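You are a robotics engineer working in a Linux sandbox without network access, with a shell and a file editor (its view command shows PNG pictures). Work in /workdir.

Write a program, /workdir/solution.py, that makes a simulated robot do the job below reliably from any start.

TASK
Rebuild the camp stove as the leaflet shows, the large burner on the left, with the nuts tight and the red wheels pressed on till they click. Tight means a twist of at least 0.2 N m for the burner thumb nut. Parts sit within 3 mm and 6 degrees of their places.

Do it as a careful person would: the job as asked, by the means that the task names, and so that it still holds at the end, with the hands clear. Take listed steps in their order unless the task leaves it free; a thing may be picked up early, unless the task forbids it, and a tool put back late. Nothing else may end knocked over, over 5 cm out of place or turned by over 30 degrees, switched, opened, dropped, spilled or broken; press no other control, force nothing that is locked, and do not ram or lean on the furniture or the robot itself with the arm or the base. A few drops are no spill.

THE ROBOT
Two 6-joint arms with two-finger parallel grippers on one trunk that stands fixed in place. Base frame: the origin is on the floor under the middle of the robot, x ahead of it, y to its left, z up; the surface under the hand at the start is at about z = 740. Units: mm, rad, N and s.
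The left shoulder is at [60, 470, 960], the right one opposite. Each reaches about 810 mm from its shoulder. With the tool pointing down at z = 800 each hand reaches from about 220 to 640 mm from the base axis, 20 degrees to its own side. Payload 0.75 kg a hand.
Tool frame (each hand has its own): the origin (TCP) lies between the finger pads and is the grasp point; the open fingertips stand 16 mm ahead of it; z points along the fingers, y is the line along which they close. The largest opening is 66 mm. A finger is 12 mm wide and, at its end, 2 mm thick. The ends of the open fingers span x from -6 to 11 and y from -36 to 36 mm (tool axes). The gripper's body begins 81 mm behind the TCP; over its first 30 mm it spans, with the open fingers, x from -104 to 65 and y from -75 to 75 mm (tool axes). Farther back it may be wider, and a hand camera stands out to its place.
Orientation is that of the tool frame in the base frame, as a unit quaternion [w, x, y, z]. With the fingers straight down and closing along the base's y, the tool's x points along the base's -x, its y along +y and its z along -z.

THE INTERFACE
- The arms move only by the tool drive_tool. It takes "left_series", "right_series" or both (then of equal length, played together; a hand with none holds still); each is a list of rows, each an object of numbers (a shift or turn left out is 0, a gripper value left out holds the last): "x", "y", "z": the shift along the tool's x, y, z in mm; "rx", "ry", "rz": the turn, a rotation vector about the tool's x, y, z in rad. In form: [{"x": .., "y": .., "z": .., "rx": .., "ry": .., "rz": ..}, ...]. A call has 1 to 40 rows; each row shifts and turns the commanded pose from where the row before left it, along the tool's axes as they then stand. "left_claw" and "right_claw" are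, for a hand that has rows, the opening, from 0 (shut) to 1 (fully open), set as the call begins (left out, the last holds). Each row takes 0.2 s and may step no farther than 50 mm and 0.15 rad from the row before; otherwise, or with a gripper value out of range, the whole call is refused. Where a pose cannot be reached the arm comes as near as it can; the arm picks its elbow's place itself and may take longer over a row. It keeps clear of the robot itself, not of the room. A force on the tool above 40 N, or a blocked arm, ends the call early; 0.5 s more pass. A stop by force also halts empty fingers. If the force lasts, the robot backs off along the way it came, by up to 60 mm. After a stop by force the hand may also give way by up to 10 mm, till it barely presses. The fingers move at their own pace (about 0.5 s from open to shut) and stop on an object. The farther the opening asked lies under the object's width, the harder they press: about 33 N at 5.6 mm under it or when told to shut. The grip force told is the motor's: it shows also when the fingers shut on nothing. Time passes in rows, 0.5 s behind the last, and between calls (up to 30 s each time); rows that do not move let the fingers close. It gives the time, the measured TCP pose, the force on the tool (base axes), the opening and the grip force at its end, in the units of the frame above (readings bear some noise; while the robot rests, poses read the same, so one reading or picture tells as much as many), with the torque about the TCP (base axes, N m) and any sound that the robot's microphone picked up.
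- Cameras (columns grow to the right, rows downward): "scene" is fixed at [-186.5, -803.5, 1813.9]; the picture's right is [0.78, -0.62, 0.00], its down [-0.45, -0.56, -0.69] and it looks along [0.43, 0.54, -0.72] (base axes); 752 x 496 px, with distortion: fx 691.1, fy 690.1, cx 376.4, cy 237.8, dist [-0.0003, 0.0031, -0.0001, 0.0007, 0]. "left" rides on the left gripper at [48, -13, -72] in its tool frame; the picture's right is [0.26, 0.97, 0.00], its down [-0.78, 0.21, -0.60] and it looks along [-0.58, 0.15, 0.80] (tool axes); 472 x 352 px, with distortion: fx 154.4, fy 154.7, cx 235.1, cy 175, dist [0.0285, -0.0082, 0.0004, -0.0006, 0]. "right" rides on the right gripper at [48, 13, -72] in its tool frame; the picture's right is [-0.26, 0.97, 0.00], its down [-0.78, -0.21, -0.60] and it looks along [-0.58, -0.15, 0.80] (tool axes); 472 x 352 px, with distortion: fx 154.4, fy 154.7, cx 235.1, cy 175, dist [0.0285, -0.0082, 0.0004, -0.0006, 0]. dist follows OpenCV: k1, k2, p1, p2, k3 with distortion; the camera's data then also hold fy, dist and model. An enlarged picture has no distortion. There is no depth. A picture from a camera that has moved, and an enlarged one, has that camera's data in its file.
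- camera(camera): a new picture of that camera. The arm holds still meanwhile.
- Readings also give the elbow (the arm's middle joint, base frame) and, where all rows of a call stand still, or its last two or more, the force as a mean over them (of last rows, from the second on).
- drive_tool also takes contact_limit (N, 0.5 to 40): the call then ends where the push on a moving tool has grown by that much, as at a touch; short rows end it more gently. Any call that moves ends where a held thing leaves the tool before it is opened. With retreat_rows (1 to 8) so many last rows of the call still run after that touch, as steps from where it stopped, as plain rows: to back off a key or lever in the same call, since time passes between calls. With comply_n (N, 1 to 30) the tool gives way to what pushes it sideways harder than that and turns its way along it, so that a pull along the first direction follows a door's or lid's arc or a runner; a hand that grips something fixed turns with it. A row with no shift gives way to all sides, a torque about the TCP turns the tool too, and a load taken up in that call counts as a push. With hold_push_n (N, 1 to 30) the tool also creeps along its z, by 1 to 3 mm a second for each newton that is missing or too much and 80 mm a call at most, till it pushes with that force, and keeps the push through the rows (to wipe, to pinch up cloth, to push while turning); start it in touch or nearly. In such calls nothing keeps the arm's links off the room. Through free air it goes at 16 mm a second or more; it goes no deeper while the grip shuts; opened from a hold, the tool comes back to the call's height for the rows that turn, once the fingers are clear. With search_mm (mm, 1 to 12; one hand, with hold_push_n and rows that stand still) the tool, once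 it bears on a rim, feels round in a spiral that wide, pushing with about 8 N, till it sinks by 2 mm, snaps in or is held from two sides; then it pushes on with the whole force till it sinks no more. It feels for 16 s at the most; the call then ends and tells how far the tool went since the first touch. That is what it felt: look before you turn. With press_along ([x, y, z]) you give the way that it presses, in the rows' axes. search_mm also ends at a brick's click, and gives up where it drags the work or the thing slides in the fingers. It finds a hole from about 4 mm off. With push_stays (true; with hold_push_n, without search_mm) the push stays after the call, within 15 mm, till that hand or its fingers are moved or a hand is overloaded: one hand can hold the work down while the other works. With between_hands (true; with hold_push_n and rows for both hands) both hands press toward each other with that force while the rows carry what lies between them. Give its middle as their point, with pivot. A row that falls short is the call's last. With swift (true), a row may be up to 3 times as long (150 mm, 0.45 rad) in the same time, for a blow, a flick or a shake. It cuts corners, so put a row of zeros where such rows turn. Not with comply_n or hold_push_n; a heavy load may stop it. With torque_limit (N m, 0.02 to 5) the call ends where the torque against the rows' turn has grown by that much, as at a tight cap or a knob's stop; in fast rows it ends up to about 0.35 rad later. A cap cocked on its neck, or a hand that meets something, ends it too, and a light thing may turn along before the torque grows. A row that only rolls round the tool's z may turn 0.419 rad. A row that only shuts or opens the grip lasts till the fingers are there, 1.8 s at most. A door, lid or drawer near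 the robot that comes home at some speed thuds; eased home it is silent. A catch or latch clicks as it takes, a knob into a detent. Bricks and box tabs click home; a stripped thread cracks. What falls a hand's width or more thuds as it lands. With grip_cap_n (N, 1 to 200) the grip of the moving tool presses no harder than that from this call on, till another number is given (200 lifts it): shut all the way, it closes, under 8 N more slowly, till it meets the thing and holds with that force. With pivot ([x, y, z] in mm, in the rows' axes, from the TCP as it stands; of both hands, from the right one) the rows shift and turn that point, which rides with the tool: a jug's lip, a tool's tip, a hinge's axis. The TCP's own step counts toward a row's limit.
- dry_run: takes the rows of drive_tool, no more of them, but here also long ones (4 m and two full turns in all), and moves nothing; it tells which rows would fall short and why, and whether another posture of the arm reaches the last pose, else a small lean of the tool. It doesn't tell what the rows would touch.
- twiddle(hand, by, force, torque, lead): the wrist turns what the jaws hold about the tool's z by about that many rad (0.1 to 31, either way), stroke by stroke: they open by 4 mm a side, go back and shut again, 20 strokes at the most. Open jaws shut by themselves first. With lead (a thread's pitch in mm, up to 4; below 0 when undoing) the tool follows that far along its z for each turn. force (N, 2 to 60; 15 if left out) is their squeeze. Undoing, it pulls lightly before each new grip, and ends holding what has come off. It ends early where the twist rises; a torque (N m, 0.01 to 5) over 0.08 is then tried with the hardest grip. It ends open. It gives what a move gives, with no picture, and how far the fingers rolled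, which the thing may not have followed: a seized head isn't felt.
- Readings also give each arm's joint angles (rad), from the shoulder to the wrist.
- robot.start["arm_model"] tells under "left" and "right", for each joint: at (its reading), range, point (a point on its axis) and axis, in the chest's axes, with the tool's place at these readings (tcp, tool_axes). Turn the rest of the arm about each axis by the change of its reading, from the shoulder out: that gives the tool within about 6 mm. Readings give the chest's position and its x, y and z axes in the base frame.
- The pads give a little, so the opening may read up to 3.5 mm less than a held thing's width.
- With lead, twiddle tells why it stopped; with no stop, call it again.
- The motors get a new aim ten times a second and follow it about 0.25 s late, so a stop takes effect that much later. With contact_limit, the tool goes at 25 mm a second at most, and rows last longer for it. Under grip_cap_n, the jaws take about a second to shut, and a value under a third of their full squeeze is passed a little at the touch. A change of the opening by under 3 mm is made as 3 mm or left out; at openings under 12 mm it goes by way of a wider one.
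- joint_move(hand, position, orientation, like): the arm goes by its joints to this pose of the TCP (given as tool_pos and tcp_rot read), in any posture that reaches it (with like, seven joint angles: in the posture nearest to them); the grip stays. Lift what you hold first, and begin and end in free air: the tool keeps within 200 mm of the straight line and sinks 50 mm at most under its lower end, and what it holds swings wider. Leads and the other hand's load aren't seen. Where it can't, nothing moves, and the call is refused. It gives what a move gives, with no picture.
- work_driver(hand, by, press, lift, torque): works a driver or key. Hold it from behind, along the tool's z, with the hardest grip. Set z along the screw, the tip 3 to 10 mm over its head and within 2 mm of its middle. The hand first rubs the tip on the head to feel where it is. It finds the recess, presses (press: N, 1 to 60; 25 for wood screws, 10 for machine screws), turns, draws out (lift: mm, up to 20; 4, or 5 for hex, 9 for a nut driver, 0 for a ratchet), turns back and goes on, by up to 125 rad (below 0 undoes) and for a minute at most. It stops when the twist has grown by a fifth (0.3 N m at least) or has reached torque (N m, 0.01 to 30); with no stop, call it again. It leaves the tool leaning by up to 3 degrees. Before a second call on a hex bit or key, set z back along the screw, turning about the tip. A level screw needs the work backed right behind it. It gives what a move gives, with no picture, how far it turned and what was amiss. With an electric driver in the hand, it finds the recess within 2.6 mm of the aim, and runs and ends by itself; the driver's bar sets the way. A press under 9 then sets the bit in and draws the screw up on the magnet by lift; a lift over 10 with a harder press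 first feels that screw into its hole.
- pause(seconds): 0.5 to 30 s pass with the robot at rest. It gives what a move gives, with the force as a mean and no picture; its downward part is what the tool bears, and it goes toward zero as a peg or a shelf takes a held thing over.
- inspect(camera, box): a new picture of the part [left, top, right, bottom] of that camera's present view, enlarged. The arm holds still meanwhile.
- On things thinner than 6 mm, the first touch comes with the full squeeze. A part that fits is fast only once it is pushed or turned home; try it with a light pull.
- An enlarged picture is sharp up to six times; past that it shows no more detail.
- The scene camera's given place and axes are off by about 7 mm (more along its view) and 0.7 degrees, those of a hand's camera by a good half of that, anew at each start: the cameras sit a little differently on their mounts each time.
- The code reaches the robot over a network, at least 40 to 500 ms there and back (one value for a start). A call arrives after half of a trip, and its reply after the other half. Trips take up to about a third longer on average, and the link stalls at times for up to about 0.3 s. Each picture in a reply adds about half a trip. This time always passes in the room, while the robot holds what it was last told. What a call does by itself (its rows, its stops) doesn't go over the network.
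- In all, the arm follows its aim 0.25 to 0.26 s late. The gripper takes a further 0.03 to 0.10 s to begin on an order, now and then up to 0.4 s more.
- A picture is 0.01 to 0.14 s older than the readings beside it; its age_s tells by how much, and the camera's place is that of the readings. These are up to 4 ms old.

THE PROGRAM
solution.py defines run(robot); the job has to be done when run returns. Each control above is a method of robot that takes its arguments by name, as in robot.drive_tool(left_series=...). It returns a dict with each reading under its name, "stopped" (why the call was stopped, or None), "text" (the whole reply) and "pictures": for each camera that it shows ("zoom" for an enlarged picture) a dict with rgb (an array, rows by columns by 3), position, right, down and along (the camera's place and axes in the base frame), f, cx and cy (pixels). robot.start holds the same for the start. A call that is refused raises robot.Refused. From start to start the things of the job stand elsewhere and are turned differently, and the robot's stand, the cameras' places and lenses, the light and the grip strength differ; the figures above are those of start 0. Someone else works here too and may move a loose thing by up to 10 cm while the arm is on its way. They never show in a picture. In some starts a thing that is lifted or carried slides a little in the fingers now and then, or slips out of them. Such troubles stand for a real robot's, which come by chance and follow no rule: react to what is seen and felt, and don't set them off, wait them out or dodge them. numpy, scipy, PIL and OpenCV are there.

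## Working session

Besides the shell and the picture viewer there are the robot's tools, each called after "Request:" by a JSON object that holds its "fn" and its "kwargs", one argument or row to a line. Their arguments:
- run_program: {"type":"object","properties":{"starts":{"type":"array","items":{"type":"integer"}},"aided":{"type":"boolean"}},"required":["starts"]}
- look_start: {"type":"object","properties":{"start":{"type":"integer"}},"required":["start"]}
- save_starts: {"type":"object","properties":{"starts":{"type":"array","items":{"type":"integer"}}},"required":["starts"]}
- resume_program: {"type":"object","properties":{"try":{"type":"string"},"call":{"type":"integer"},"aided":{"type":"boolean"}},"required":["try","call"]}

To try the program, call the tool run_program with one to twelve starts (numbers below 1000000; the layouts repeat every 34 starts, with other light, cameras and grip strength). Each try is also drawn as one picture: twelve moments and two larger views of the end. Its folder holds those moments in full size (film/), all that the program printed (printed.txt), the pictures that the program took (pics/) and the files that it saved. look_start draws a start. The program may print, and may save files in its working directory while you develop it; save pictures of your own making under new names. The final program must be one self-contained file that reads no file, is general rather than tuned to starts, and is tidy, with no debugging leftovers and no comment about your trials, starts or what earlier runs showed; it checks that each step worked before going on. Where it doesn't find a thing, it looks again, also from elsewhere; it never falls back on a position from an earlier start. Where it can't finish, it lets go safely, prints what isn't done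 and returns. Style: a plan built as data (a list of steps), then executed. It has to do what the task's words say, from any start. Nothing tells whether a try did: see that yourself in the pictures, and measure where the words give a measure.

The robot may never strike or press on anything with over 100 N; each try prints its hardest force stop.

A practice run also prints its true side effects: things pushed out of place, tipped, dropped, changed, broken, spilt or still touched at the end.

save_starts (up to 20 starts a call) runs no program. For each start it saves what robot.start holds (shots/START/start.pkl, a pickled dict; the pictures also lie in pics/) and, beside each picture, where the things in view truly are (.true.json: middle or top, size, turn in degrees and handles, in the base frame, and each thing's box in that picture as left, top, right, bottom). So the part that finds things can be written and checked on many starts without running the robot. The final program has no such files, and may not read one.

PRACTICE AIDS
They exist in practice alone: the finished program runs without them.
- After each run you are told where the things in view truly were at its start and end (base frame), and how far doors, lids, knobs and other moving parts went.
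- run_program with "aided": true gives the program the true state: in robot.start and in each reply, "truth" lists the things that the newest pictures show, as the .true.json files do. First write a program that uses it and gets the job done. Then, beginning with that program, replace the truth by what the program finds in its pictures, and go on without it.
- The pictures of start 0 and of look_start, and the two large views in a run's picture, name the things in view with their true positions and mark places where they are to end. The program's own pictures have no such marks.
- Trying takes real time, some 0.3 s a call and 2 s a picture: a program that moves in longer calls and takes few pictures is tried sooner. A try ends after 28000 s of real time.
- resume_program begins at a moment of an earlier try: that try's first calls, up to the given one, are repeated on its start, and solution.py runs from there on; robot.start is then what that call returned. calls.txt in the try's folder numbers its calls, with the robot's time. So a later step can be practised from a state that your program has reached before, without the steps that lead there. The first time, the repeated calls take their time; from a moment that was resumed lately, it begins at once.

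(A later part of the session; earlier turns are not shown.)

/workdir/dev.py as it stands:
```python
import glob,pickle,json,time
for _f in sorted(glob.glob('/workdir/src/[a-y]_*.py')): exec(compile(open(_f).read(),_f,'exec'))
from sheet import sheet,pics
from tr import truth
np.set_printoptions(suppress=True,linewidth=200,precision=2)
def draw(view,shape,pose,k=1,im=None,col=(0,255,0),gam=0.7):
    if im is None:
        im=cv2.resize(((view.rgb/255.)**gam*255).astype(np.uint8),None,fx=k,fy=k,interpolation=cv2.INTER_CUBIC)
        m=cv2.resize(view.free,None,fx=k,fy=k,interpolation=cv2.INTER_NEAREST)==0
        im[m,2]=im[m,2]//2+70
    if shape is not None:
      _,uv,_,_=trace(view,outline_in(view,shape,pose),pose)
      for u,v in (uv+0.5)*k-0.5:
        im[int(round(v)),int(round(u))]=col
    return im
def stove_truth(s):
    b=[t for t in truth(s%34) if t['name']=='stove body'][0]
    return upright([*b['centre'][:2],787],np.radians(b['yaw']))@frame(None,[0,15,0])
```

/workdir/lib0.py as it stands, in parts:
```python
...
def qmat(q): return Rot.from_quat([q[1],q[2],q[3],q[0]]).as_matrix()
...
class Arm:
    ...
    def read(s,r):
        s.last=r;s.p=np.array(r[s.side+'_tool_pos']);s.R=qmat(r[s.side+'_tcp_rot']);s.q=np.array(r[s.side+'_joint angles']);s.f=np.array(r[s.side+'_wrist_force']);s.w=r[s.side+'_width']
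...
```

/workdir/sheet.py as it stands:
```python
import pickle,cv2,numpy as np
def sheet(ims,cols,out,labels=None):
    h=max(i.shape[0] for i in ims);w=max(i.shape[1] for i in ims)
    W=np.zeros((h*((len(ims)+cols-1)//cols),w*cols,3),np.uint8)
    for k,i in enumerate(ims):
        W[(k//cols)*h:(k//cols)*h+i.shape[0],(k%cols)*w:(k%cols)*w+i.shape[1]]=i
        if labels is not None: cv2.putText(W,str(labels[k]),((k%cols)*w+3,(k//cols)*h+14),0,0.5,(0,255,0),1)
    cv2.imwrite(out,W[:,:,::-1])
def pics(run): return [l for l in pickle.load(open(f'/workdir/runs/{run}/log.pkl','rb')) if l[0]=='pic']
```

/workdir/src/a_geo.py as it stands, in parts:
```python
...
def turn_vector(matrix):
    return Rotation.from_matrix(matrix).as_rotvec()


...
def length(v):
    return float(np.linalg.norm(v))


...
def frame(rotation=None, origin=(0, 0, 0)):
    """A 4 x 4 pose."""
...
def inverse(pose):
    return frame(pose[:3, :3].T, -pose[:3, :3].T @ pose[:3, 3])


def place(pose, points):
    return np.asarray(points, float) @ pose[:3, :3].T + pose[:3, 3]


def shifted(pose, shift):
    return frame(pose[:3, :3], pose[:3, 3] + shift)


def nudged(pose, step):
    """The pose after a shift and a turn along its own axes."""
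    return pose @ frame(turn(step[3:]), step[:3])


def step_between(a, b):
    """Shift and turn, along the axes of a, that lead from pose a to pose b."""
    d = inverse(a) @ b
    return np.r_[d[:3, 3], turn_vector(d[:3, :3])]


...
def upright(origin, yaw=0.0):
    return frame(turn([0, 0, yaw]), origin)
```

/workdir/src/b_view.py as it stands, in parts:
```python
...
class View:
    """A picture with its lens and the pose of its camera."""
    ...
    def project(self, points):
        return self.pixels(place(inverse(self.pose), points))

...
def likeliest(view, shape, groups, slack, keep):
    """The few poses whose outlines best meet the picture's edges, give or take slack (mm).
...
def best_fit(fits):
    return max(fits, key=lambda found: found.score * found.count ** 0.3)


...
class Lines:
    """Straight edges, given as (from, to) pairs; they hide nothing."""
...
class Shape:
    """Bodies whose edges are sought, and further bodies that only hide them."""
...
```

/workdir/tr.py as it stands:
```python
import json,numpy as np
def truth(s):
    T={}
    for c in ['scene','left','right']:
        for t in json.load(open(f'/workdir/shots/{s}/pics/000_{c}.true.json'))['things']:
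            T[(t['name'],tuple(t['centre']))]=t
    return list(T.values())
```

```bash
cd /workdir && cat > /tmp/t.py <<'E'
import sys;sys.path.insert(0,'/workdir')
from dev import *
from scipy.optimize import least_squares
S=Shape(STOVE_BODIES)
def view(s):
    st=pickle.load(open(f'shots/{s}/start.pkl','rb'));v=View(st['pictures']['scene'])
    u=v.project(np.array([[500,0,800.]]))[0].astype(int)
    W=stove_truth(s);f=best_fit([fit([(v,S)],shifted(W,[a,b,0]),[10,10,10,.015,.015,.1],7) for a in(-15,0,15) for b in (-15,0,15)])
    v.pose=W@inverse(f.pose)@v.pose
    return v,u-[235,160],f.score
obs={1:((0,0),{'TL':(310,59),'TR':(406,111),'BR':(355,211)}),33:((470,930),{'TL':(563,1026),'TR':(675,961),'BL':(612,1107)}),26:((470,620),{'TL':(597,685),'TR':(717,639),'BL':(636,785)}),2:((470,0),{'TR':(822,73),'BR':(783,159),'BL':(677,91)})}
V={s:view(s) for s in obs}
def corners(p,w,h,l):
    T=upright([p[0],p[1],740],p[2]);return dict(zip(['BL','BR','TL','TR'],place(T,[[0,w/2,0],[0,-w/2,0],[h*np.sin(l),w/2,h*np.cos(l)],[h*np.sin(l),-w/2,h*np.cos(l)]])))
def res(x):
    r=[]
    for k,(s,(o,c)) in enumerate(obs.items()):
        C=corners(x[3+3*k:6+3*k],*x[:3])
        for n,uv in c.items(): r+=list(V[s][0].project(C[n][None])[0]-(np.array(uv)-o+V[s][1]))
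    return r
r=least_squares(res,[330,260,.4]+[680,0,0]*4);print(r.x,np.round(r.fun,1))
w,h,l=r.x[:3];C=corners([0,0,0],w,h,l);C={k:c-[0,0,740] for k,c in C.items()}
LS=Shape([Lines([(C['BL'],C['BR']),(C['BR'],C['TR']),(C['TR'],C['TL']),(C['TL'],C['BL'])],pitch=8)]);ims=[]
for s in range(34):
    v,o,sc=view(s);xy=np.mgrid[550:900:12,-350:351:12].reshape(2,-1).T;groups=[]
    for yaw in np.arange(-.4,.41,.05):
        P=np.tile(upright([0,0,740],yaw),(len(xy),1,1));P[:,:2,3]=xy;groups.append(P)
    F=[fit([(v,LS)],p,[10,10,5,.01,.03,.1],8) for p in likeliest(v,LS,groups,8,6)];f=best_fit(F)
    far=max([t['centre'][0]+t['size'][0]/2 for t in truth(s) if abs(t['centre'][1]-f.pose[1,3])<w/2+20 and 'stove' not in t['name'] and 'board' not in t['name']]+[0])
    sx=place(stove_truth(s),[[a,b,0] for a in(-160,160) for b in (-118,78)])[:,0].max()
    print(s,round(sc,2),np.round([x.score for x in F],2),f.pose[:3,3],np.degrees(turn_vector(f.pose[:3,:3])),'gap stove',round(f.pose[0,3]-sx),'gap part',round(f.pose[0,3]-far))
E
python3 /tmp/t.py
```

```text
[ 431.81  287.4     0.48  702.66  -84.22    0.08  694.15  -18.66    0.12  696.23 -142.46   -0.04  698.75   66.66   -0.06] [-0.1 -0.5 -0.8  2.   1.  -1.3  2.6 -4.4 -1.4 -0.3 -1.5  4.5  2.2  1.7 -1.   2.2 -1.3 -2.6  2.3 -1.5 -0.9  2.5 -1.7 -1.7]
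0 0.41 [0.74 0.75 0.45 0.54 0.75 0.57] [713.35  75.88 757.9 ] [-1.26  3.45 -1.26] gap stove 170 gap part 46
1 0.69 [0.76 0.62 0.78 0.74 0.79 0.77] [ 681.6  -106.47  759.79] [-1.11  2.6   4.59] gap stove 72 gap part 186
2 0.54 [0.78 0.57 0.76 0.52 0.6  0.77] [702.28  78.12 752.47] [-1.19  4.42 -6.16] gap stove 141 gap part 50
3 0.73 [0.78 0.61 0.78 0.6  0.66 0.78] [674.97 -33.96 741.89] [-0.84  3.73 -1.18] gap stove 117 gap part 246
4 0.46 [0.66 0.82 0.65 0.83 0.83 0.66] [ 702.71 -157.76  755.84] [-0.07  3.6   3.36] gap stove 145 gap part 71
5 0.42 [0.61 0.6  0.62 0.59 0.44 0.4 ] [720.42  55.84 755.03] [-0.58  2.56 -4.76] gap stove 104 gap part 86
6 0.68 [0.54 0.81 0.67 0.67 0.54 0.51] [760.43 -33.44 756.18] [-1.71  4.47 -0.64] gap stove 66 gap part 49
7 0.28 [0.79 0.52 0.66 0.79 0.67 0.66] [733.59 -62.3  752.03] [-1.77  5.05  0.73] gap stove 176 gap part 47
8 0.69 [0.75 0.84 0.85 0.76 0.62 0.58] [740.01  16.38 761.05] [ 1.04  2.96 -1.5 ] gap stove 132 gap part 224
9 0.67 [0.83 0.58 0.61 0.83 0.54 0.83] [ 712.73 -104.78  759.  ] [-1.29  3.32 -2.8 ] gap stove 155 gap part 32
10 0.65 [0.62 0.57 0.64 0.82 0.63 0.57] [764.66 -20.24 755.23] [-1.56  3.11  0.68] gap stove 43 gap part 121
11 0.47 [0.83 0.59 0.57 0.83 0.83 0.56] [760.86  10.94 759.16] [-1.01  4.21 -0.09] gap stove 153 gap part 40
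12 0.73 [0.77 0.75 0.56 0.58 0.72 0.57] [ 723.15 -177.6   757.16] [-1.05  2.6   0.59] gap stove 193 gap part 50
13 0.57 [0.83 0.69 0.7  0.83 0.7  0.69] [693.06 -85.12 752.98] [1.14 4.72 3.17] gap stove 135 gap part 63
14 0.7 [0.83 0.83 0.6  0.83 0.53 0.64] [830.94 -34.86 759.24] [-1.13  2.78 -1.72] gap stove 103 gap part 218
15 0.7 [0.52 0.52 0.5  0.5  0.64 0.64] [688.07 -81.79 755.47] [-1.03  3.56 -7.83] gap stove 96 gap part 204
16 0.69 [0.74 0.84 0.84 0.62 0.58 0.73] [741.1  -78.18 755.77] [ 1.54  4.12 -3.8 ] gap stove 133 gap part 56
17 0.63 [0.68 0.71 0.78 0.67 0.61 0.67] [712.88 -22.27 760.06] [ 1.51  3.11 -6.74] gap stove 155 gap part 116
18 0.71 [0.85 0.76 0.77 0.59 0.85 0.75] [681.03  77.45 758.44] [0.86 2.76 8.88] gap stove 123 gap part 48
19 0.47 [0.86 0.75 0.86 0.78 0.61 0.75] [757.85 -91.43 754.08] [1.21 4.85 4.05] gap stove 150 gap part 115
20 0.46 [0.81 0.81 0.68 0.6  0.68 0.66] [780.46  60.23 752.23] [-2.01  5.31  2.25] gap stove 172 gap part 106
21 0.55 [0.79 0.59 0.79 0.79 0.79 0.59] [764.91 -21.73 755.12] [ 1.05  4.28 -5.53] gap stove 157 gap part 51
22 0.67 [0.81 0.54 0.68 0.81 0.81 0.81] [781.05 -30.49 759.66] [-1.07  2.89 -0.43] gap stove 122 gap part 92
23 0.43 [0.57 0.57 0.57 0.78 0.81 0.82] [719.16  55.43 761.26] [1.62 5.74 2.65] gap stove 161 gap part 45
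24 0.71 [0.83 0.76 0.69 0.76 0.84 0.84] [783.29 -14.8  760.63] [ 1.71  3.01 -3.61] gap stove 125 gap part 97
25 0.68 [0.85 0.85 0.74 0.58 0.73 0.79] [802.82  93.36 755.99] [-1.49  4.18 -1.57] gap stove 66 gap part 47
26 0.47 [0.61 0.62 0.62 0.62 0.47 0.62] [ 732.51 -159.4   734.53] [0.06 1.93 4.48] gap stove 127 gap part 168
27 0.67 [0.6  0.8  0.6  0.6  0.81 0.62] [ 770.08 -115.96  757.67] [-1.21  3.64 -5.41] gap stove 162 gap part 248
28 0.6 [0.73 0.73 0.56 0.55 0.71 0.46] [717.69 -81.14 757.95] [-1.37  3.16  2.3 ] gap stove 160 gap part 43
29 0.37 [0.84 0.73 0.71 0.84 0.84 0.71] [734.11  34.66 757.57] [1.34 3.83 2.95] gap stove 61 gap part 130
30 0.69 [0.78 0.66 0.76 0.63 0.72 0.58] [ 760.57 -184.4   759.08] [-1.23  2.9  -4.54] gap stove 86 gap part 135
31 0.51 [0.57 0.57 0.82 0.82 0.82 0.69] [772.35 -55.4  755.03] [-1.22  4.15 -1.58] gap stove 76 gap part 92
32 0.43 [0.8  0.59 0.8  0.57 0.81 0.52] [735.02 -75.31 757.86] [-0.2   3.96 -0.13] gap stove 177 gap part 42
33 0.44 [0.81 0.81 0.8  0.7  0.81 0.61] [698.71 -19.69 750.84] [1.29 3.45 4.89] gap stove 76 gap part 58
```

```bash
cd /workdir && python3 - <<'E'
s=open('/tmp/t.py').read()
s=s.replace("for s in range(34):","K=[]\nfor s in (1,3,6,8,9,10,12,14,16,18,22,24,25,30):").replace("    far=max","    K.append((v,f.pose));continue\n    far=max")
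s+='''
def shp(w,h,l):
    C=corners([0,0,0],w,h,l);C={k:c-[0,0,740] for k,c in C.items()}
    return Shape([Lines([(C['BL'],C['BR']),(C['BR'],C['TR']),(C['TR'],C['TL']),(C['TL'],C['BL'])],pitch=8)])
for w in (420,430,440,450):
  for h in (280,290,300,310):
    F=[fit([(v,shp(w,h,.54))],nudged(p,[0,0,0,0,-.06,0]),[30,30,30,.1,.1,.1],12) for v,p in K]
    E=np.array([[f.pose[2,3],abs(turn_vector(f.pose[:3,:3])[0]),turn_vector(f.pose[:3,:3])[1],f.score] for f in F]);print(w,h,np.median(E,0).round(3)*[1,57,57,1])
'''
open('/tmp/t2.py','w').write(s)
E
python3 /tmp/t2.py
```

```text
[ 431.81  287.4     0.48  702.66  -84.22    0.08  694.15  -18.66    0.12  696.23 -142.46   -0.04  698.75   66.66   -0.06] [-0.1 -0.5 -0.8  2.   1.  -1.3  2.6 -4.4 -1.4 -0.3 -1.5  4.5  2.2  1.7 -1.   2.2 -1.3 -2.6  2.3 -1.5 -0.9  2.5 -1.7 -1.7]
420 280 [789.98   2.17  -0.57   0.83]
420 290 [771.34   1.43  -0.46   0.9 ]
420 300 [748.16   0.17  -0.91   0.94]
420 310 [723.45   1.08  -1.48   0.9 ]
430 280 [788.79   2.79  -0.57   0.83]
430 290 [770.03   2.11  -0.34   0.85]
430 300 [745.91   1.08  -0.51   0.92]
430 310 [722.25   0.23  -1.08   0.94]
440 280 [787.95   3.48  -0.34   0.82]
440 290 [765.36   2.62  -0.51   0.84]
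440 300 [744.91   1.82  -0.29   0.87]
440 310 [721.51   0.68  -0.68   0.93]
450 280 [786.68   3.99  -0.4    0.81]
450 290 [763.28   3.31  -0.29   0.82]
450 300 [743.17   2.28  -0.4    0.84]
450 310 [720.38   1.48  -0.4    0.9 ]
```

```bash
cd /workdir && cat > src/d_chain.py <<'E'


# ---------------------------------------------------------------- the arm's links

def about_y(a):
    c, s = np.cos(a), np.sin(a)
    return np.array([[c, 0, s], [0, 1, 0], [-s, 0, c]])


def about_z(a):
    c, s = np.cos(a), np.sin(a)
    return np.array([[c, -s, 0], [s, c, 0], [0, 0, 1]])


def aim(heading, lean):
    """Tool orientation: closing axis level, fingers leaning from straight down toward the heading."""
    return about_z(heading) @ about_y(np.pi - lean)


class Chain:
    """Waist, shoulder, elbow, forearm roll, wrist pitch and wrist roll, with the errors of their readings."""

    UPPER, FORE, HAND, BEND = 305.94, 300.0, 200.0, 0.1974
    LOW = np.array([-2.2, -1.2, 0.40, -1.9, 0.30, -2.9])
    HIGH = np.array([2.2, 1.19, 2.85, 1.9, 2.12, 2.9])

    def __init__(self, shoulder, errors=np.zeros(18)):
        self.shoulder, self.errors = np.array(shoulder, float), errors
        self.base = nudged(frame(None, shoulder), errors[6:12])
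        self.tip = nudged(np.eye(4), errors[12:])

    def tool(self, joints):
        q = joints + self.errors[:6]
        upper, fore = q[1] + self.BEND, q[1] + q[2]
        wrist = self.UPPER * about_y(upper)[:, 2] + self.FORE * about_y(fore)[:, 2]
        rotation = about_z(q[0]) @ about_y(fore) @ about_z(q[3]) @ about_y(q[4]) @ about_z(q[5])
        return self.base @ frame(rotation, about_z(q[0]) @ wrist + self.HAND * rotation[:, 2]) @ self.tip

    def joints(self, pose):
        """Readings at which the tool has this pose; out of reach, the elbow comes out straighter than it can be."""
        pose = inverse(self.base) @ pose @ inverse(self.tip)
        x, y, z = pose[:3, 3] - self.HAND * pose[:3, 2]
        span = max(np.sqrt(x * x + y * y + z * z), 10.0)
        cosine = (span ** 2 - self.UPPER ** 2 - self.FORE ** 2) / (2 * self.UPPER * self.FORE)
        elbow = np.arccos(min(cosine, 1.0)) - max(cosine - 1, 0)
        upper = np.arctan2(np.hypot(x, y), z) - np.arctan2(self.FORE * np.sin(elbow),
                                                           self.UPPER + self.FORE * np.cos(elbow))
        waist = np.arctan2(y, x)
        rest = (about_z(waist) @ about_y(upper + elbow)).T @ pose[:3, :3]
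        return np.array([waist, upper - self.BEND, elbow + self.BEND, np.arctan2(rest[1, 2], rest[0, 2]),
                         np.arccos(np.clip(rest[2, 2], -1, 1)), np.arctan2(rest[2, 1], -rest[2, 0])]) - self.errors[:6]

    def room(self, pose):
        """How far (rad) the nearest joint is from the end of its working range; below zero, out of reach."""
        q = self.joints(pose)
        return min((q - self.LOW).min(), (self.HIGH - q).min())

    def jacobian(self, joints):
        """Shift (mm) and turn of the tool, in base axes, for each joint."""
        here = self.tool(joints)
        moved = [self.tool(joints + step) for step in 1e-5 * np.eye(6)]
        return np.array([np.r_[m[:3, 3] - here[:3, 3], turn_vector(m[:3, :3] @ here[:3, :3].T)] for m in moved]).T / 1e-5
E
cat > /tmp/t.py <<'E'
import sys;sys.path.insert(0,'/workdir')
from dev import *
from lib0 import qmat
rows=[]
for run in sorted(glob.glob('runs/00[579]_*')):
    L=[l for l in pickle.load(open(run+'/log.pkl','rb')) if l[0]=='move'];prev={}
    for l in L:
        s=l[1];C=Chain([60,470*(1 if s=='left' else -1),960]);r=l[4]
        c=C.joints(frame(l[3],l[2]));T=frame(qmat(r[s+'_tcp_rot']),r[s+'_tool_pos']);q=C.joints(T);qa=np.array(r[s+'_joint angles'])[[0,1,3,4,5,6]]
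        if s in prev and not r['stopped'] and c[2]>.4 and c[1]<1.2:
            P=frame(l[3],l[2]);st=step_between(P,prev[s]);n=max(length(st[:3])/20,length(st[3:])/.05)
            if n>1:
                d=c-C.joints(nudged(P,st/n));J=C.jacobian(q)
                rows.append((q,c,d,qa,s=='left',T,int(run.split('start')[1]),J))
        prev[s]=frame(l[3],l[2])
q,c,d,qa,left,T,S,J=(np.array(x) for x in zip(*rows));print(len(q))
sg=np.array([-1,1,1,1,1,1])
for k,m in (('L',left),('R',~left)): print(k,[ (np.polyfit(qa[m,j],q[m,j],1).round(4)) for j in range(6)])
e=(q-c)*1000
lever=np.c_[np.ones(len(q)),np.sin(q[:,1]+.1974),np.sin(q[:,1]+q[:,2]),np.sin(q[:,1]+q[:,2]+q[:,4]*np.cos(q[:,3]))]
for j in range(6):
    for sgn in (1,-1):
        m=d[:,j]*sgn>.008;k=np.linalg.lstsq(lever[m],e[m,j],rcond=None)[0];r=e[m,j]-lever[m]@k
        print(j,sgn,m.sum(),'mean',e[m,j].mean().round(1),'sd',e[m,j].std().round(1),k,'res',r.std().round(1),'per start',np.array([r[S[m]==s].mean() for s in np.unique(S[m])]).round(0))
E
python3 /tmp/t.py
```

```text
655
L [array([-1.,  0.]), array([ 1., -0.]), array([1., 0.]), array([-0.99,  0.01]), array([1., 0.]), array([-1.  , -0.01])]
R [array([1., 0.]), array([ 1., -0.]), array([1., 0.]), array([ 0.98, -0.01]), array([0.97, 0.04]), array([ 1.  , -0.01])]
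0 1 155 mean -1.2 sd 7.3 [-38.74  -7.08  41.34   4.13] res 6.8 per start [ 3.  2. -1. -0.  2. -5. -8. -2. -1. -2.  3. -2.  6.  1.]
0 -1 158 mean 3.1 sd 11.1 [11.62 -2.25 -9.29  7.17] res 11.0 per start [  3.   2.   1.  -1.  -8.   3. -16.  -5.   6.   3.   6.   4.   7.  -3.]
1 1 323 mean -24.7 sd 48.3 [-87.53  45.86  45.83 -11.02] res 46.0 per start [ 11.  13.  10.   9. -22.   8. -30.   9.   6.  12.   2.  12.  10.   5.]
1 -1 205 mean 4.4 sd 58.0 [ 410.6    58.06 -443.12  -70.99] res 48.6 per start [-36.  37.  29.  40. -23.  23. -29.  30.   4.  31.   1.  26.  25.   4.]
2 1 220 mean 1.9 sd 34.2 [ 43.14   3.08 -48.98   0.37] res 33.6 per start [-16.  -8.  -5.  -4.   7.  -2.  32.  -5.  -1.  -9. -19.  -8.  -6.   1.]
2 -1 348 mean 16.9 sd 30.7 [ 229.8     6.99 -222.22  -13.52] res 28.2 per start [-26.  -1.   0.  -0.   1.   4.  20.  -1.  16.  -6. -18.  -0.   8.   5.]
3 1 164 mean -48.4 sd 346.9 [-2283.75    37.89  2308.68    76.93] res 300.5 per start [ 222.    8.   32.   25.   14.    6.  -32.    6.   24.    9. -213.    9.   24.    8.]
3 -1 128 mean 112.3 sd 681.2 [ 4917.39   138.06 -5079.28  -298.25] res 506.1 per start [ 48. -68. -36. -56. -30.  71. 144.  67.  72.  70. 209.  71.  66.  70.]
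4 1 384 mean -7.8 sd 56.7 [-212.43  -18.48  216.47   43.26] res 53.8 per start [ 23.  -1. -10.  -5.  14.  -5. -18.   0.  -9.  -2.  21.  -3.  -3.  -4.]
4 -1 217 mean 7.0 sd 58.8 [-72.36 -39.36 113.48  -9.66] res 56.9 per start [ 12.  -9.  -8.  -6.   8.  -4. -21.  -4.  -9.  -1.  25.  -4. -10.  -9.]
5 1 188 mean -114.0 sd 735.9 [-7077.72  -212.49  7257.     595.16] res 434.1 per start [ 326.  145.    2.   55.  249.  -60. -372.  -68.  -36.  -54. -325.  -56.  -27.  -60.]
5 -1 226 mean 64.8 sd 524.7 [ 6660.65   155.86 -6852.44  -373.92] res 352.5 per start [-421.  -17.   -6.    9.  135.    8. -176.   -6.  -35.    7.  245.    4.  -39.    6.]
```

```bash
cd /workdir && cat >> /tmp/t.py <<'E'
print('-----')
for s in np.unique(S):
  for lf in (1,0):
    m=(S==s)&(left==lf)
    if m.sum(): print(s,lf,m.sum(),'+',np.array([np.median(e[m&(d[:,j]>.008),j]) if (m&(d[:,j]>.008)).any() else np.nan for j in range(6)]).round(0),'-',np.array([np.median(e[m&(d[:,j]<-.008),j]) if (m&(d[:,j]<-.008)).any() else np.nan for j in range(6)]).round(0), (abs(e[m]).max(1)>70).sum())
E
python3 /tmp/t.py | sed -n '/-----/,$p'
```

```text
-----
0 1 28 + [ -2.  -8. -11.  -6.  -4.  -3.] - [ 7. 23.  8.  8.  9.  6.] 0
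1 1 39 + [  1. -16.  -8.  -8.  -4.  -1.] - [ 4. 21. 15. -0.  9.  7.] 0
1 0 38 + [  0.  -3.  -9. -13.  -3.   3.] - [ 6. 29.  9. -7.  3. 10.] 0
2 1 39 + [ -0. -11.  -6. -10.  -8.  -4.] - [ 7. 21. 11. -1.  8.  3.] 0
2 0 37 + [ -3. -12.  -8.  -6. -10.  -8.] - [ 3. 23. 12.  2.  6.  2.] 0
3 1 39 + [ -3. -11.  -7.  -6.  -4.  -3.] - [ 2. 23. 11.  3.  6.  6.] 0
3 0 37 + [ -0. -14.  -4.  -7.  -5.  -3.] - [ 4. 18. 16. -9.  7.  5.] 0
4 1 49 + [  -6. -104.   15.  -12.   39.    0.] - [ -8. -66.  14.  15.  44.  12.] 37
4 0 45 + [ -3. -14.  -6. -15.  -9.  -4.] - [ 2. 20. 17.  7. 10.  9.] 1
6 1 9 + [  5. -15.  -6. -15.  -9.   2.] - [ 6. 24.  9. -8. 10. 10.] 0
6 0 9 + [-11. -18.   0.  -2. -10.  -3.] - [ 1. 15. 18. 14.  9.  4.] 0
8 1 48 + [ -16. -154.   35.  -15.   54.  -10.] - [   1. -118.   14.    3.   59.   16.] 40
8 0 40 + [ -6. -11.  -5.  -4.  -9.  -3.] - [-0. 67. 13. 18.  8. -6.] 15
10 1 9 + [  6. -15. -12.  -7.   1.  -3.] - [-2. 18.  7. -3. 11.  0.] 0
10 0 9 + [ -4. -13.  -2. -11. -12.  -3.] - [-10.  21.   7.   5.   9.   3.] 0
12 1 9 + [  6. -18.  12.  -8. -13.   6.] - [ 11.   6.  19. -12.   5.   4.] 1
12 0 9 + [ -1. -14. -12. -13.  -8.  -6.] - [-7. 32. 22.  7. 10.  6.] 0
14 1 9 + [  5. -14.  -3.  -8.  -4.   8.] - [ 3. 20.  7. -8. 16.  6.] 0
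14 0 9 + [ -3. -10. -17.  -2.  -1.  -5.] - [-6. 21.  3. 12. 11.  4.] 0
19 1 45 + [  1. -30. -14. -20.  19.  -1.] - [  8.  -2.  -5. -12.  35.   9.] 9
19 0 45 + [  0. -14.  -9. -11.  -6.  -2.] - [ 4. 23. 11.  8. 14. 12.] 3
25 1 9 + [  6. -13.  -8. -12.  -9.   6.] - [ 7. 22. 12. -6. 11. 10.] 0
25 0 9 + [ -4. -11. -11.  -5.  -5.  -7.] - [-0. 29. 10. 15.  9.  1.] 0
30 1 9 + [ 22. -18.   3. -16. -12.  12.] - [  8.  13.  21. -12.   3.   8.] 0
30 0 9 + [  1. -11. -10. -11.   3.  -2.] - [ 5. 28. 14.  2.  7.  8.] 0
32 1 9 + [  9. -24.   1.  -6. -12.  -5.] - [ 2. 19. 15. -1.  4.  3.] 0
32 0 9 + [ -2. -15.  -1.  -9.  -4.  -6.] - [-8. 19.  9.  9.  8.  5.] 0
```

```bash
cd /workdir && cat > /tmp/t2.py <<'E'
import sys;sys.path.insert(0,'/workdir')
from dev import *
from lib0 import qmat
for run in ['009_start4','009_start19','009_start30']:
  L=[l for l in pickle.load(open(f'runs/{run}/log.pkl','rb')) if l[0]=='move' and l[1]=='left'];k=0
  for i,l in enumerate(L):
    s=l[1];C=Chain([60,470,960]);r=l[4];c=C.joints(frame(l[3],l[2]));T=frame(qmat(r[s+'_tcp_rot']),r[s+'_tool_pos']);q=C.joints(T)
    if i<16: print(i,c,((q-c)*1000).round(0),r['text'].split('\n')[0][:260] if len(r['text'].split('\n')[0])>60 else '')
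print(L[3][4]['text'])
E
python3 /tmp/t2.py
```

```text
0 [ 0.04 -0.38  2.09 -0.    1.44  0.04] [ 21.   5.   8. -18.  -7.  27.] 
1 [-0.13 -0.13  1.63 -0.    1.65  0.13] [ 25. -28.  35. -22. -13.  14.] 
2 [-0.08  0.06  1.48 -0.06  1.29  0.18] [ 12. -23.  29. -18.   8.  11.] 
3 [-0.72  0.56  0.76  0.14  1.53 -0.45] [  3. -12.  17. -12. -12.   2.] 
4 [-0.82  0.42  0.89  0.    1.83 -0.56] [ -1.  23.   4.  -5. -18.   0.] 
5 [-0.97  0.7   0.87  0.    1.57 -0.  ] [  1. -17.   7.  -1.   3.  -7.] 
6 [-0.97  0.7   0.87  0.    1.57 -0.  ] [  0. -13.  -1.  -1.   7.  -3.] 
7 [-1.02  0.63  1.08  0.12  1.35 -0.97] [ 5. 28. -9. -5.  6.  8.] 
8 [-1.02  0.63  1.08  0.12  1.35 -0.97] [ 4. 26. -5. -1.  3.  4.] 
9 [-0.93  0.63  1.08 -0.12  1.35  0.97] [  0. -17.  11.  -2.  -5.   0.] 
10 [-0.93  0.63  1.08 -0.12  1.35  0.97] [  1. -15.   9.  -4.  -2.   1.] 
11 [-0.97  0.37  1.58 -0.    0.69  0.  ] [  3.  20.  -0. -11.   2.  12.] 
12 [-0.97  0.37  1.58 -0.    0.69  0.  ] [ 3. 19.  3. -9. -1. 11.] 
13 [-0.97  0.37  1.58 -0.    0.69  0.  ] [ 3. 17.  4. -9. -1. 10.] 
14 [-0.62  1.14  0.1  -0.    1.9   0.  ] [ -21.  -85.  156.  -22. -107.    7.] 
15 [-0.62  1.14  0.49 -0.    1.51  0.  ] [ -22. -113.  191.  -21. -131.    8.] 
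0 [ 0.04 -0.38  2.09  0.    1.44  0.04] [ 10.  16.  -4. -20.  -0.  15.] 
1 [-0.13 -0.13  1.63  0.    1.65  0.13] [ 30. -23.  29. -22. -13.  20.] 
2 [-0.08  0.06  1.48 -0.06  1.29  0.18] [ 15. -12.  21. -26.   5.  21.] 
3 [-0.72  0.56  0.76  0.14  1.53 -0.45] [  9. -30.  37. -15. -16.   8.] 
4 [-0.82  0.42  0.89 -0.    1.83 -0.56] [ 5. 22. -5.  1. -3.  6.] 
5 [-0.88  0.7   0.87 -0.    1.57  0.  ] [  5. -21.  17.  -4.  -3.  -1.] 
6 [-0.88  0.7   0.87 -0.    1.57  0.  ] [  4. -17.  11.  -4.  -0.  -0.] 
7 [-0.92  0.63  1.08  0.12  1.35 -0.97] [ 3. 25. -2. -7.  1. 10.] 
8 [-0.92  0.63  1.08  0.12  1.35 -0.97] [ 4. 25. -2. -9.  3.  9.] 
9 [-0.83  0.63  1.08 -0.12  1.35  0.97] [ -4. -19.  17.   2. -10.  -5.] 
10 [-0.83  0.63  1.08 -0.12  1.35  0.97] [ -3. -17.  13.   2.  -6.  -3.] 
11 [-0.88  0.37  1.58  0.    0.69  0.  ] [  5.  19.   1. -17.  -0.  13.] 
12 [-0.88  0.37  1.58  0.    0.69  0.  ] [  5.  19.   3. -18.  -1.  13.] 
13 [-0.88  0.37  1.58  0.    0.69  0.  ] [  5.  17.   6. -19.  -5.  14.] 
14 [-0.47  0.93  0.61  0.    1.05  0.  ] [  0. -20.  28. -16. -11.   8.] 
15 [-0.47  1.03  0.82  0.    0.74  0.  ] [  1. -10.  -9. -16.  14.   3.] 
0 [ 0.04 -0.38  2.09  0.    1.44  0.04] [  9.  15.  10. -20. -12.  14.] 
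1 [-0.13 -0.13  1.63  0.    1.65  0.13] [ 23. -15.  20. -20. -11.  14.] 
2 [-0.08  0.06  1.48 -0.06  1.29  0.18] [ 13. -12.  21. -20.   3.  12.] 
3 [-0.72  0.56  0.76  0.14  1.53 -0.45] [  9. -30.  37. -15. -18.   6.] 
4 [-0.82  0.42  0.89  0.    1.83 -0.56] [  7.  13.  14.  -4. -19.   9.] 
5 [-0.96  0.7   0.87  0.    1.57 -0.  ] [  6. -21.  14.  -3.   0.  -4.] 
6 [-0.96  0.7   0.87  0.    1.57 -0.  ] [  5. -17.  10.  -3.  -4.  -1.] 
7 [-1.    0.63  1.08  0.12  1.35 -0.97] [ 4. 27. -3. -6. -1.  7.] 
8 [-1.    0.63  1.08  0.12  1.35 -0.97] [ 4. 26. -0. -6. -2.  5.] 
9 [-0.91  0.63  1.08 -0.12  1.35  0.97] [ -2. -18.   9.   0.  -4.  -6.] 
10 [-0.91  0.63  1.08 -0.12  1.35  0.97] [ -1. -16.   6.  -2.  -1.  -3.] 
11 [-0.96  0.37  1.58 -0.    0.69  0.  ] [  7.  25.  -8. -17.   8.  19.] 
12 [-0.96  0.37  1.58 -0.    0.69  0.  ] [  6.  24.  -4. -15.   3.  15.] 
13 [ 0.04 -0.38  2.09  0.    1.44  0.04] [ 22.  10.  24. -31. -12.  31.] 
clock: 9.6
left_tool_pos: [494.0, 126.7, 1071.4]
left_tcp_rot: [0.159, 0.128, 0.979, -0.029]
left_wrist_force: [-10.5, 10.0, -6.6]
left_torque: [-0.14, -0.08, -0.05]
left_width: 0.0
left_gripper_force: 17.0
left_joint angles: [0.714, 0.531, 0.0, 0.798, -0.126, 1.515, 0.443]
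left_elbow: [214.0, 336.9, 1189.1]
right_tool_pos: [300.9, -479.7, 1018.5]
right_tcp_rot: [-0.007, 0.001, 1.0, 0.001]
right_wrist_force: [6.4, 0.5, 1.6]
right_torque: [-0.03, 0.14, -0.01]
right_width: 65.9
right_gripper_force: 0.0
right_joint angles: [-0.04, -0.37, 0.0, 2.086, 0.0, 1.44, -0.04]
right_elbow: [6.8, -468.1, 1260.9]
left joints allow a turn about the tool's z of: [3.491, -2.618]
chest position: [-0.0, -0.1, 960.1]
chest axes: [[1.0, 0.0, 0.0], [0.0, 1.0, 0.0], [0.0, 0.0, 1.0]]
```

```bash
cd /workdir && cat > /tmp/t2.py <<'E'
import sys;sys.path.insert(0,'/workdir')
from dev import *
from lib0 import qmat
from scipy.optimize import least_squares
for n in (1,2,3):
  st=pickle.load(open(f'shots/{n}/start.pkl','rb'))
  for s in('left','right'):
    L=[l for l in pickle.load(open(f'runs/007_start{n}/log.pkl','rb')) if l[0]=='move' and l[1]==s]
    C=Chain([60,470*(1 if s=='left' else -1),960]);T0=frame(qmat(st[s+'_tcp_rot']),st[s+'_tool_pos'])
    Q=np.array([C.joints(frame(qmat(l[4][s+'_tcp_rot']),l[4][s+'_tool_pos'])) for l in L]);P=[frame(l[3],l[2]) for l in L]
    d=np.array([C.joints(P[i])-C.joints(nudged(P[i],step_between(P[i],P[i-1])/50)) for i in range(1,len(P))])
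    def res(x):
        E=nudged(T0,x[:6]*[1,1,1,1e-3,1e-3,1e-3])@inverse(T0);e=(Q-np.array([C.joints(E@p) for p in P]))[1:]*1e3
        return np.r_[(e+np.sign(d)*x[6:12]-[0,x[12],x[13],0,0,0]).ravel()]
    r=least_squares(res,np.zeros(14),loss='soft_l1',f_scale=3)
    print(n,s,r.x.round(1),'to vertical',(step_between(T0,frame(aim(0,0),T0[:3,3]))[3:]*1e3).round(1),np.median(abs(r.fun.reshape(-1,6)),0).round(1))
E
python3 /tmp/t2.py
```

```text
1 left [ 0.4  1.8 -9.4 16.  -9.6  0.8  2.5 18.  10.9  3.4  5.   4.4 19.8  3.9] to vertical [14. -8. -0.] [1.4 6.3 3.9 3.1 3.6 2.7]
1 right [  0.7   0.1  -3.3   4.1 -11.9   0.2   3.1  13.8   8.3   1.4   4.9   3.5  15.8   2.7] to vertical [ -2. -10.   0.] [1.6 4.1 4.3 3.2 4.7 2.7]
2 left [ 0.5  1.3 -5.8 14.4 -5.7 -4.7  4.  15.1  9.8  3.6  7.1  5.1 17.9 -0.5] to vertical [10. -6. -2.] [1.5 3.3 4.1 2.8 3.1 2.7]
2 right [  0.1  -0.3  -4.7 -10.8 -11.6  -0.7   3.1  17.2   9.    3.6   5.6   5.2  16.4   4.5] to vertical [-8. -8.  2.] [1.2 3.  3.6 2.1 3.7 2.5]
3 left [  0.5   0.6  -7.4  13.5 -10.5   0.3   2.9  16.1   9.    3.5   4.5   4.6  17.7   6.7] to vertical [10. -6. -0.] [1.4 3.7 2.7 3.3 2.2 2.6]
3 right [ -0.5  -0.4  -7.4  -5.6 -16.6  -1.4   2.6  14.    8.4   2.7   5.2   3.8  15.2   6.1] to vertical [ -2. -10.   0.] [1.7 4.2 3.6 2.2 3.6 3.3]
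```

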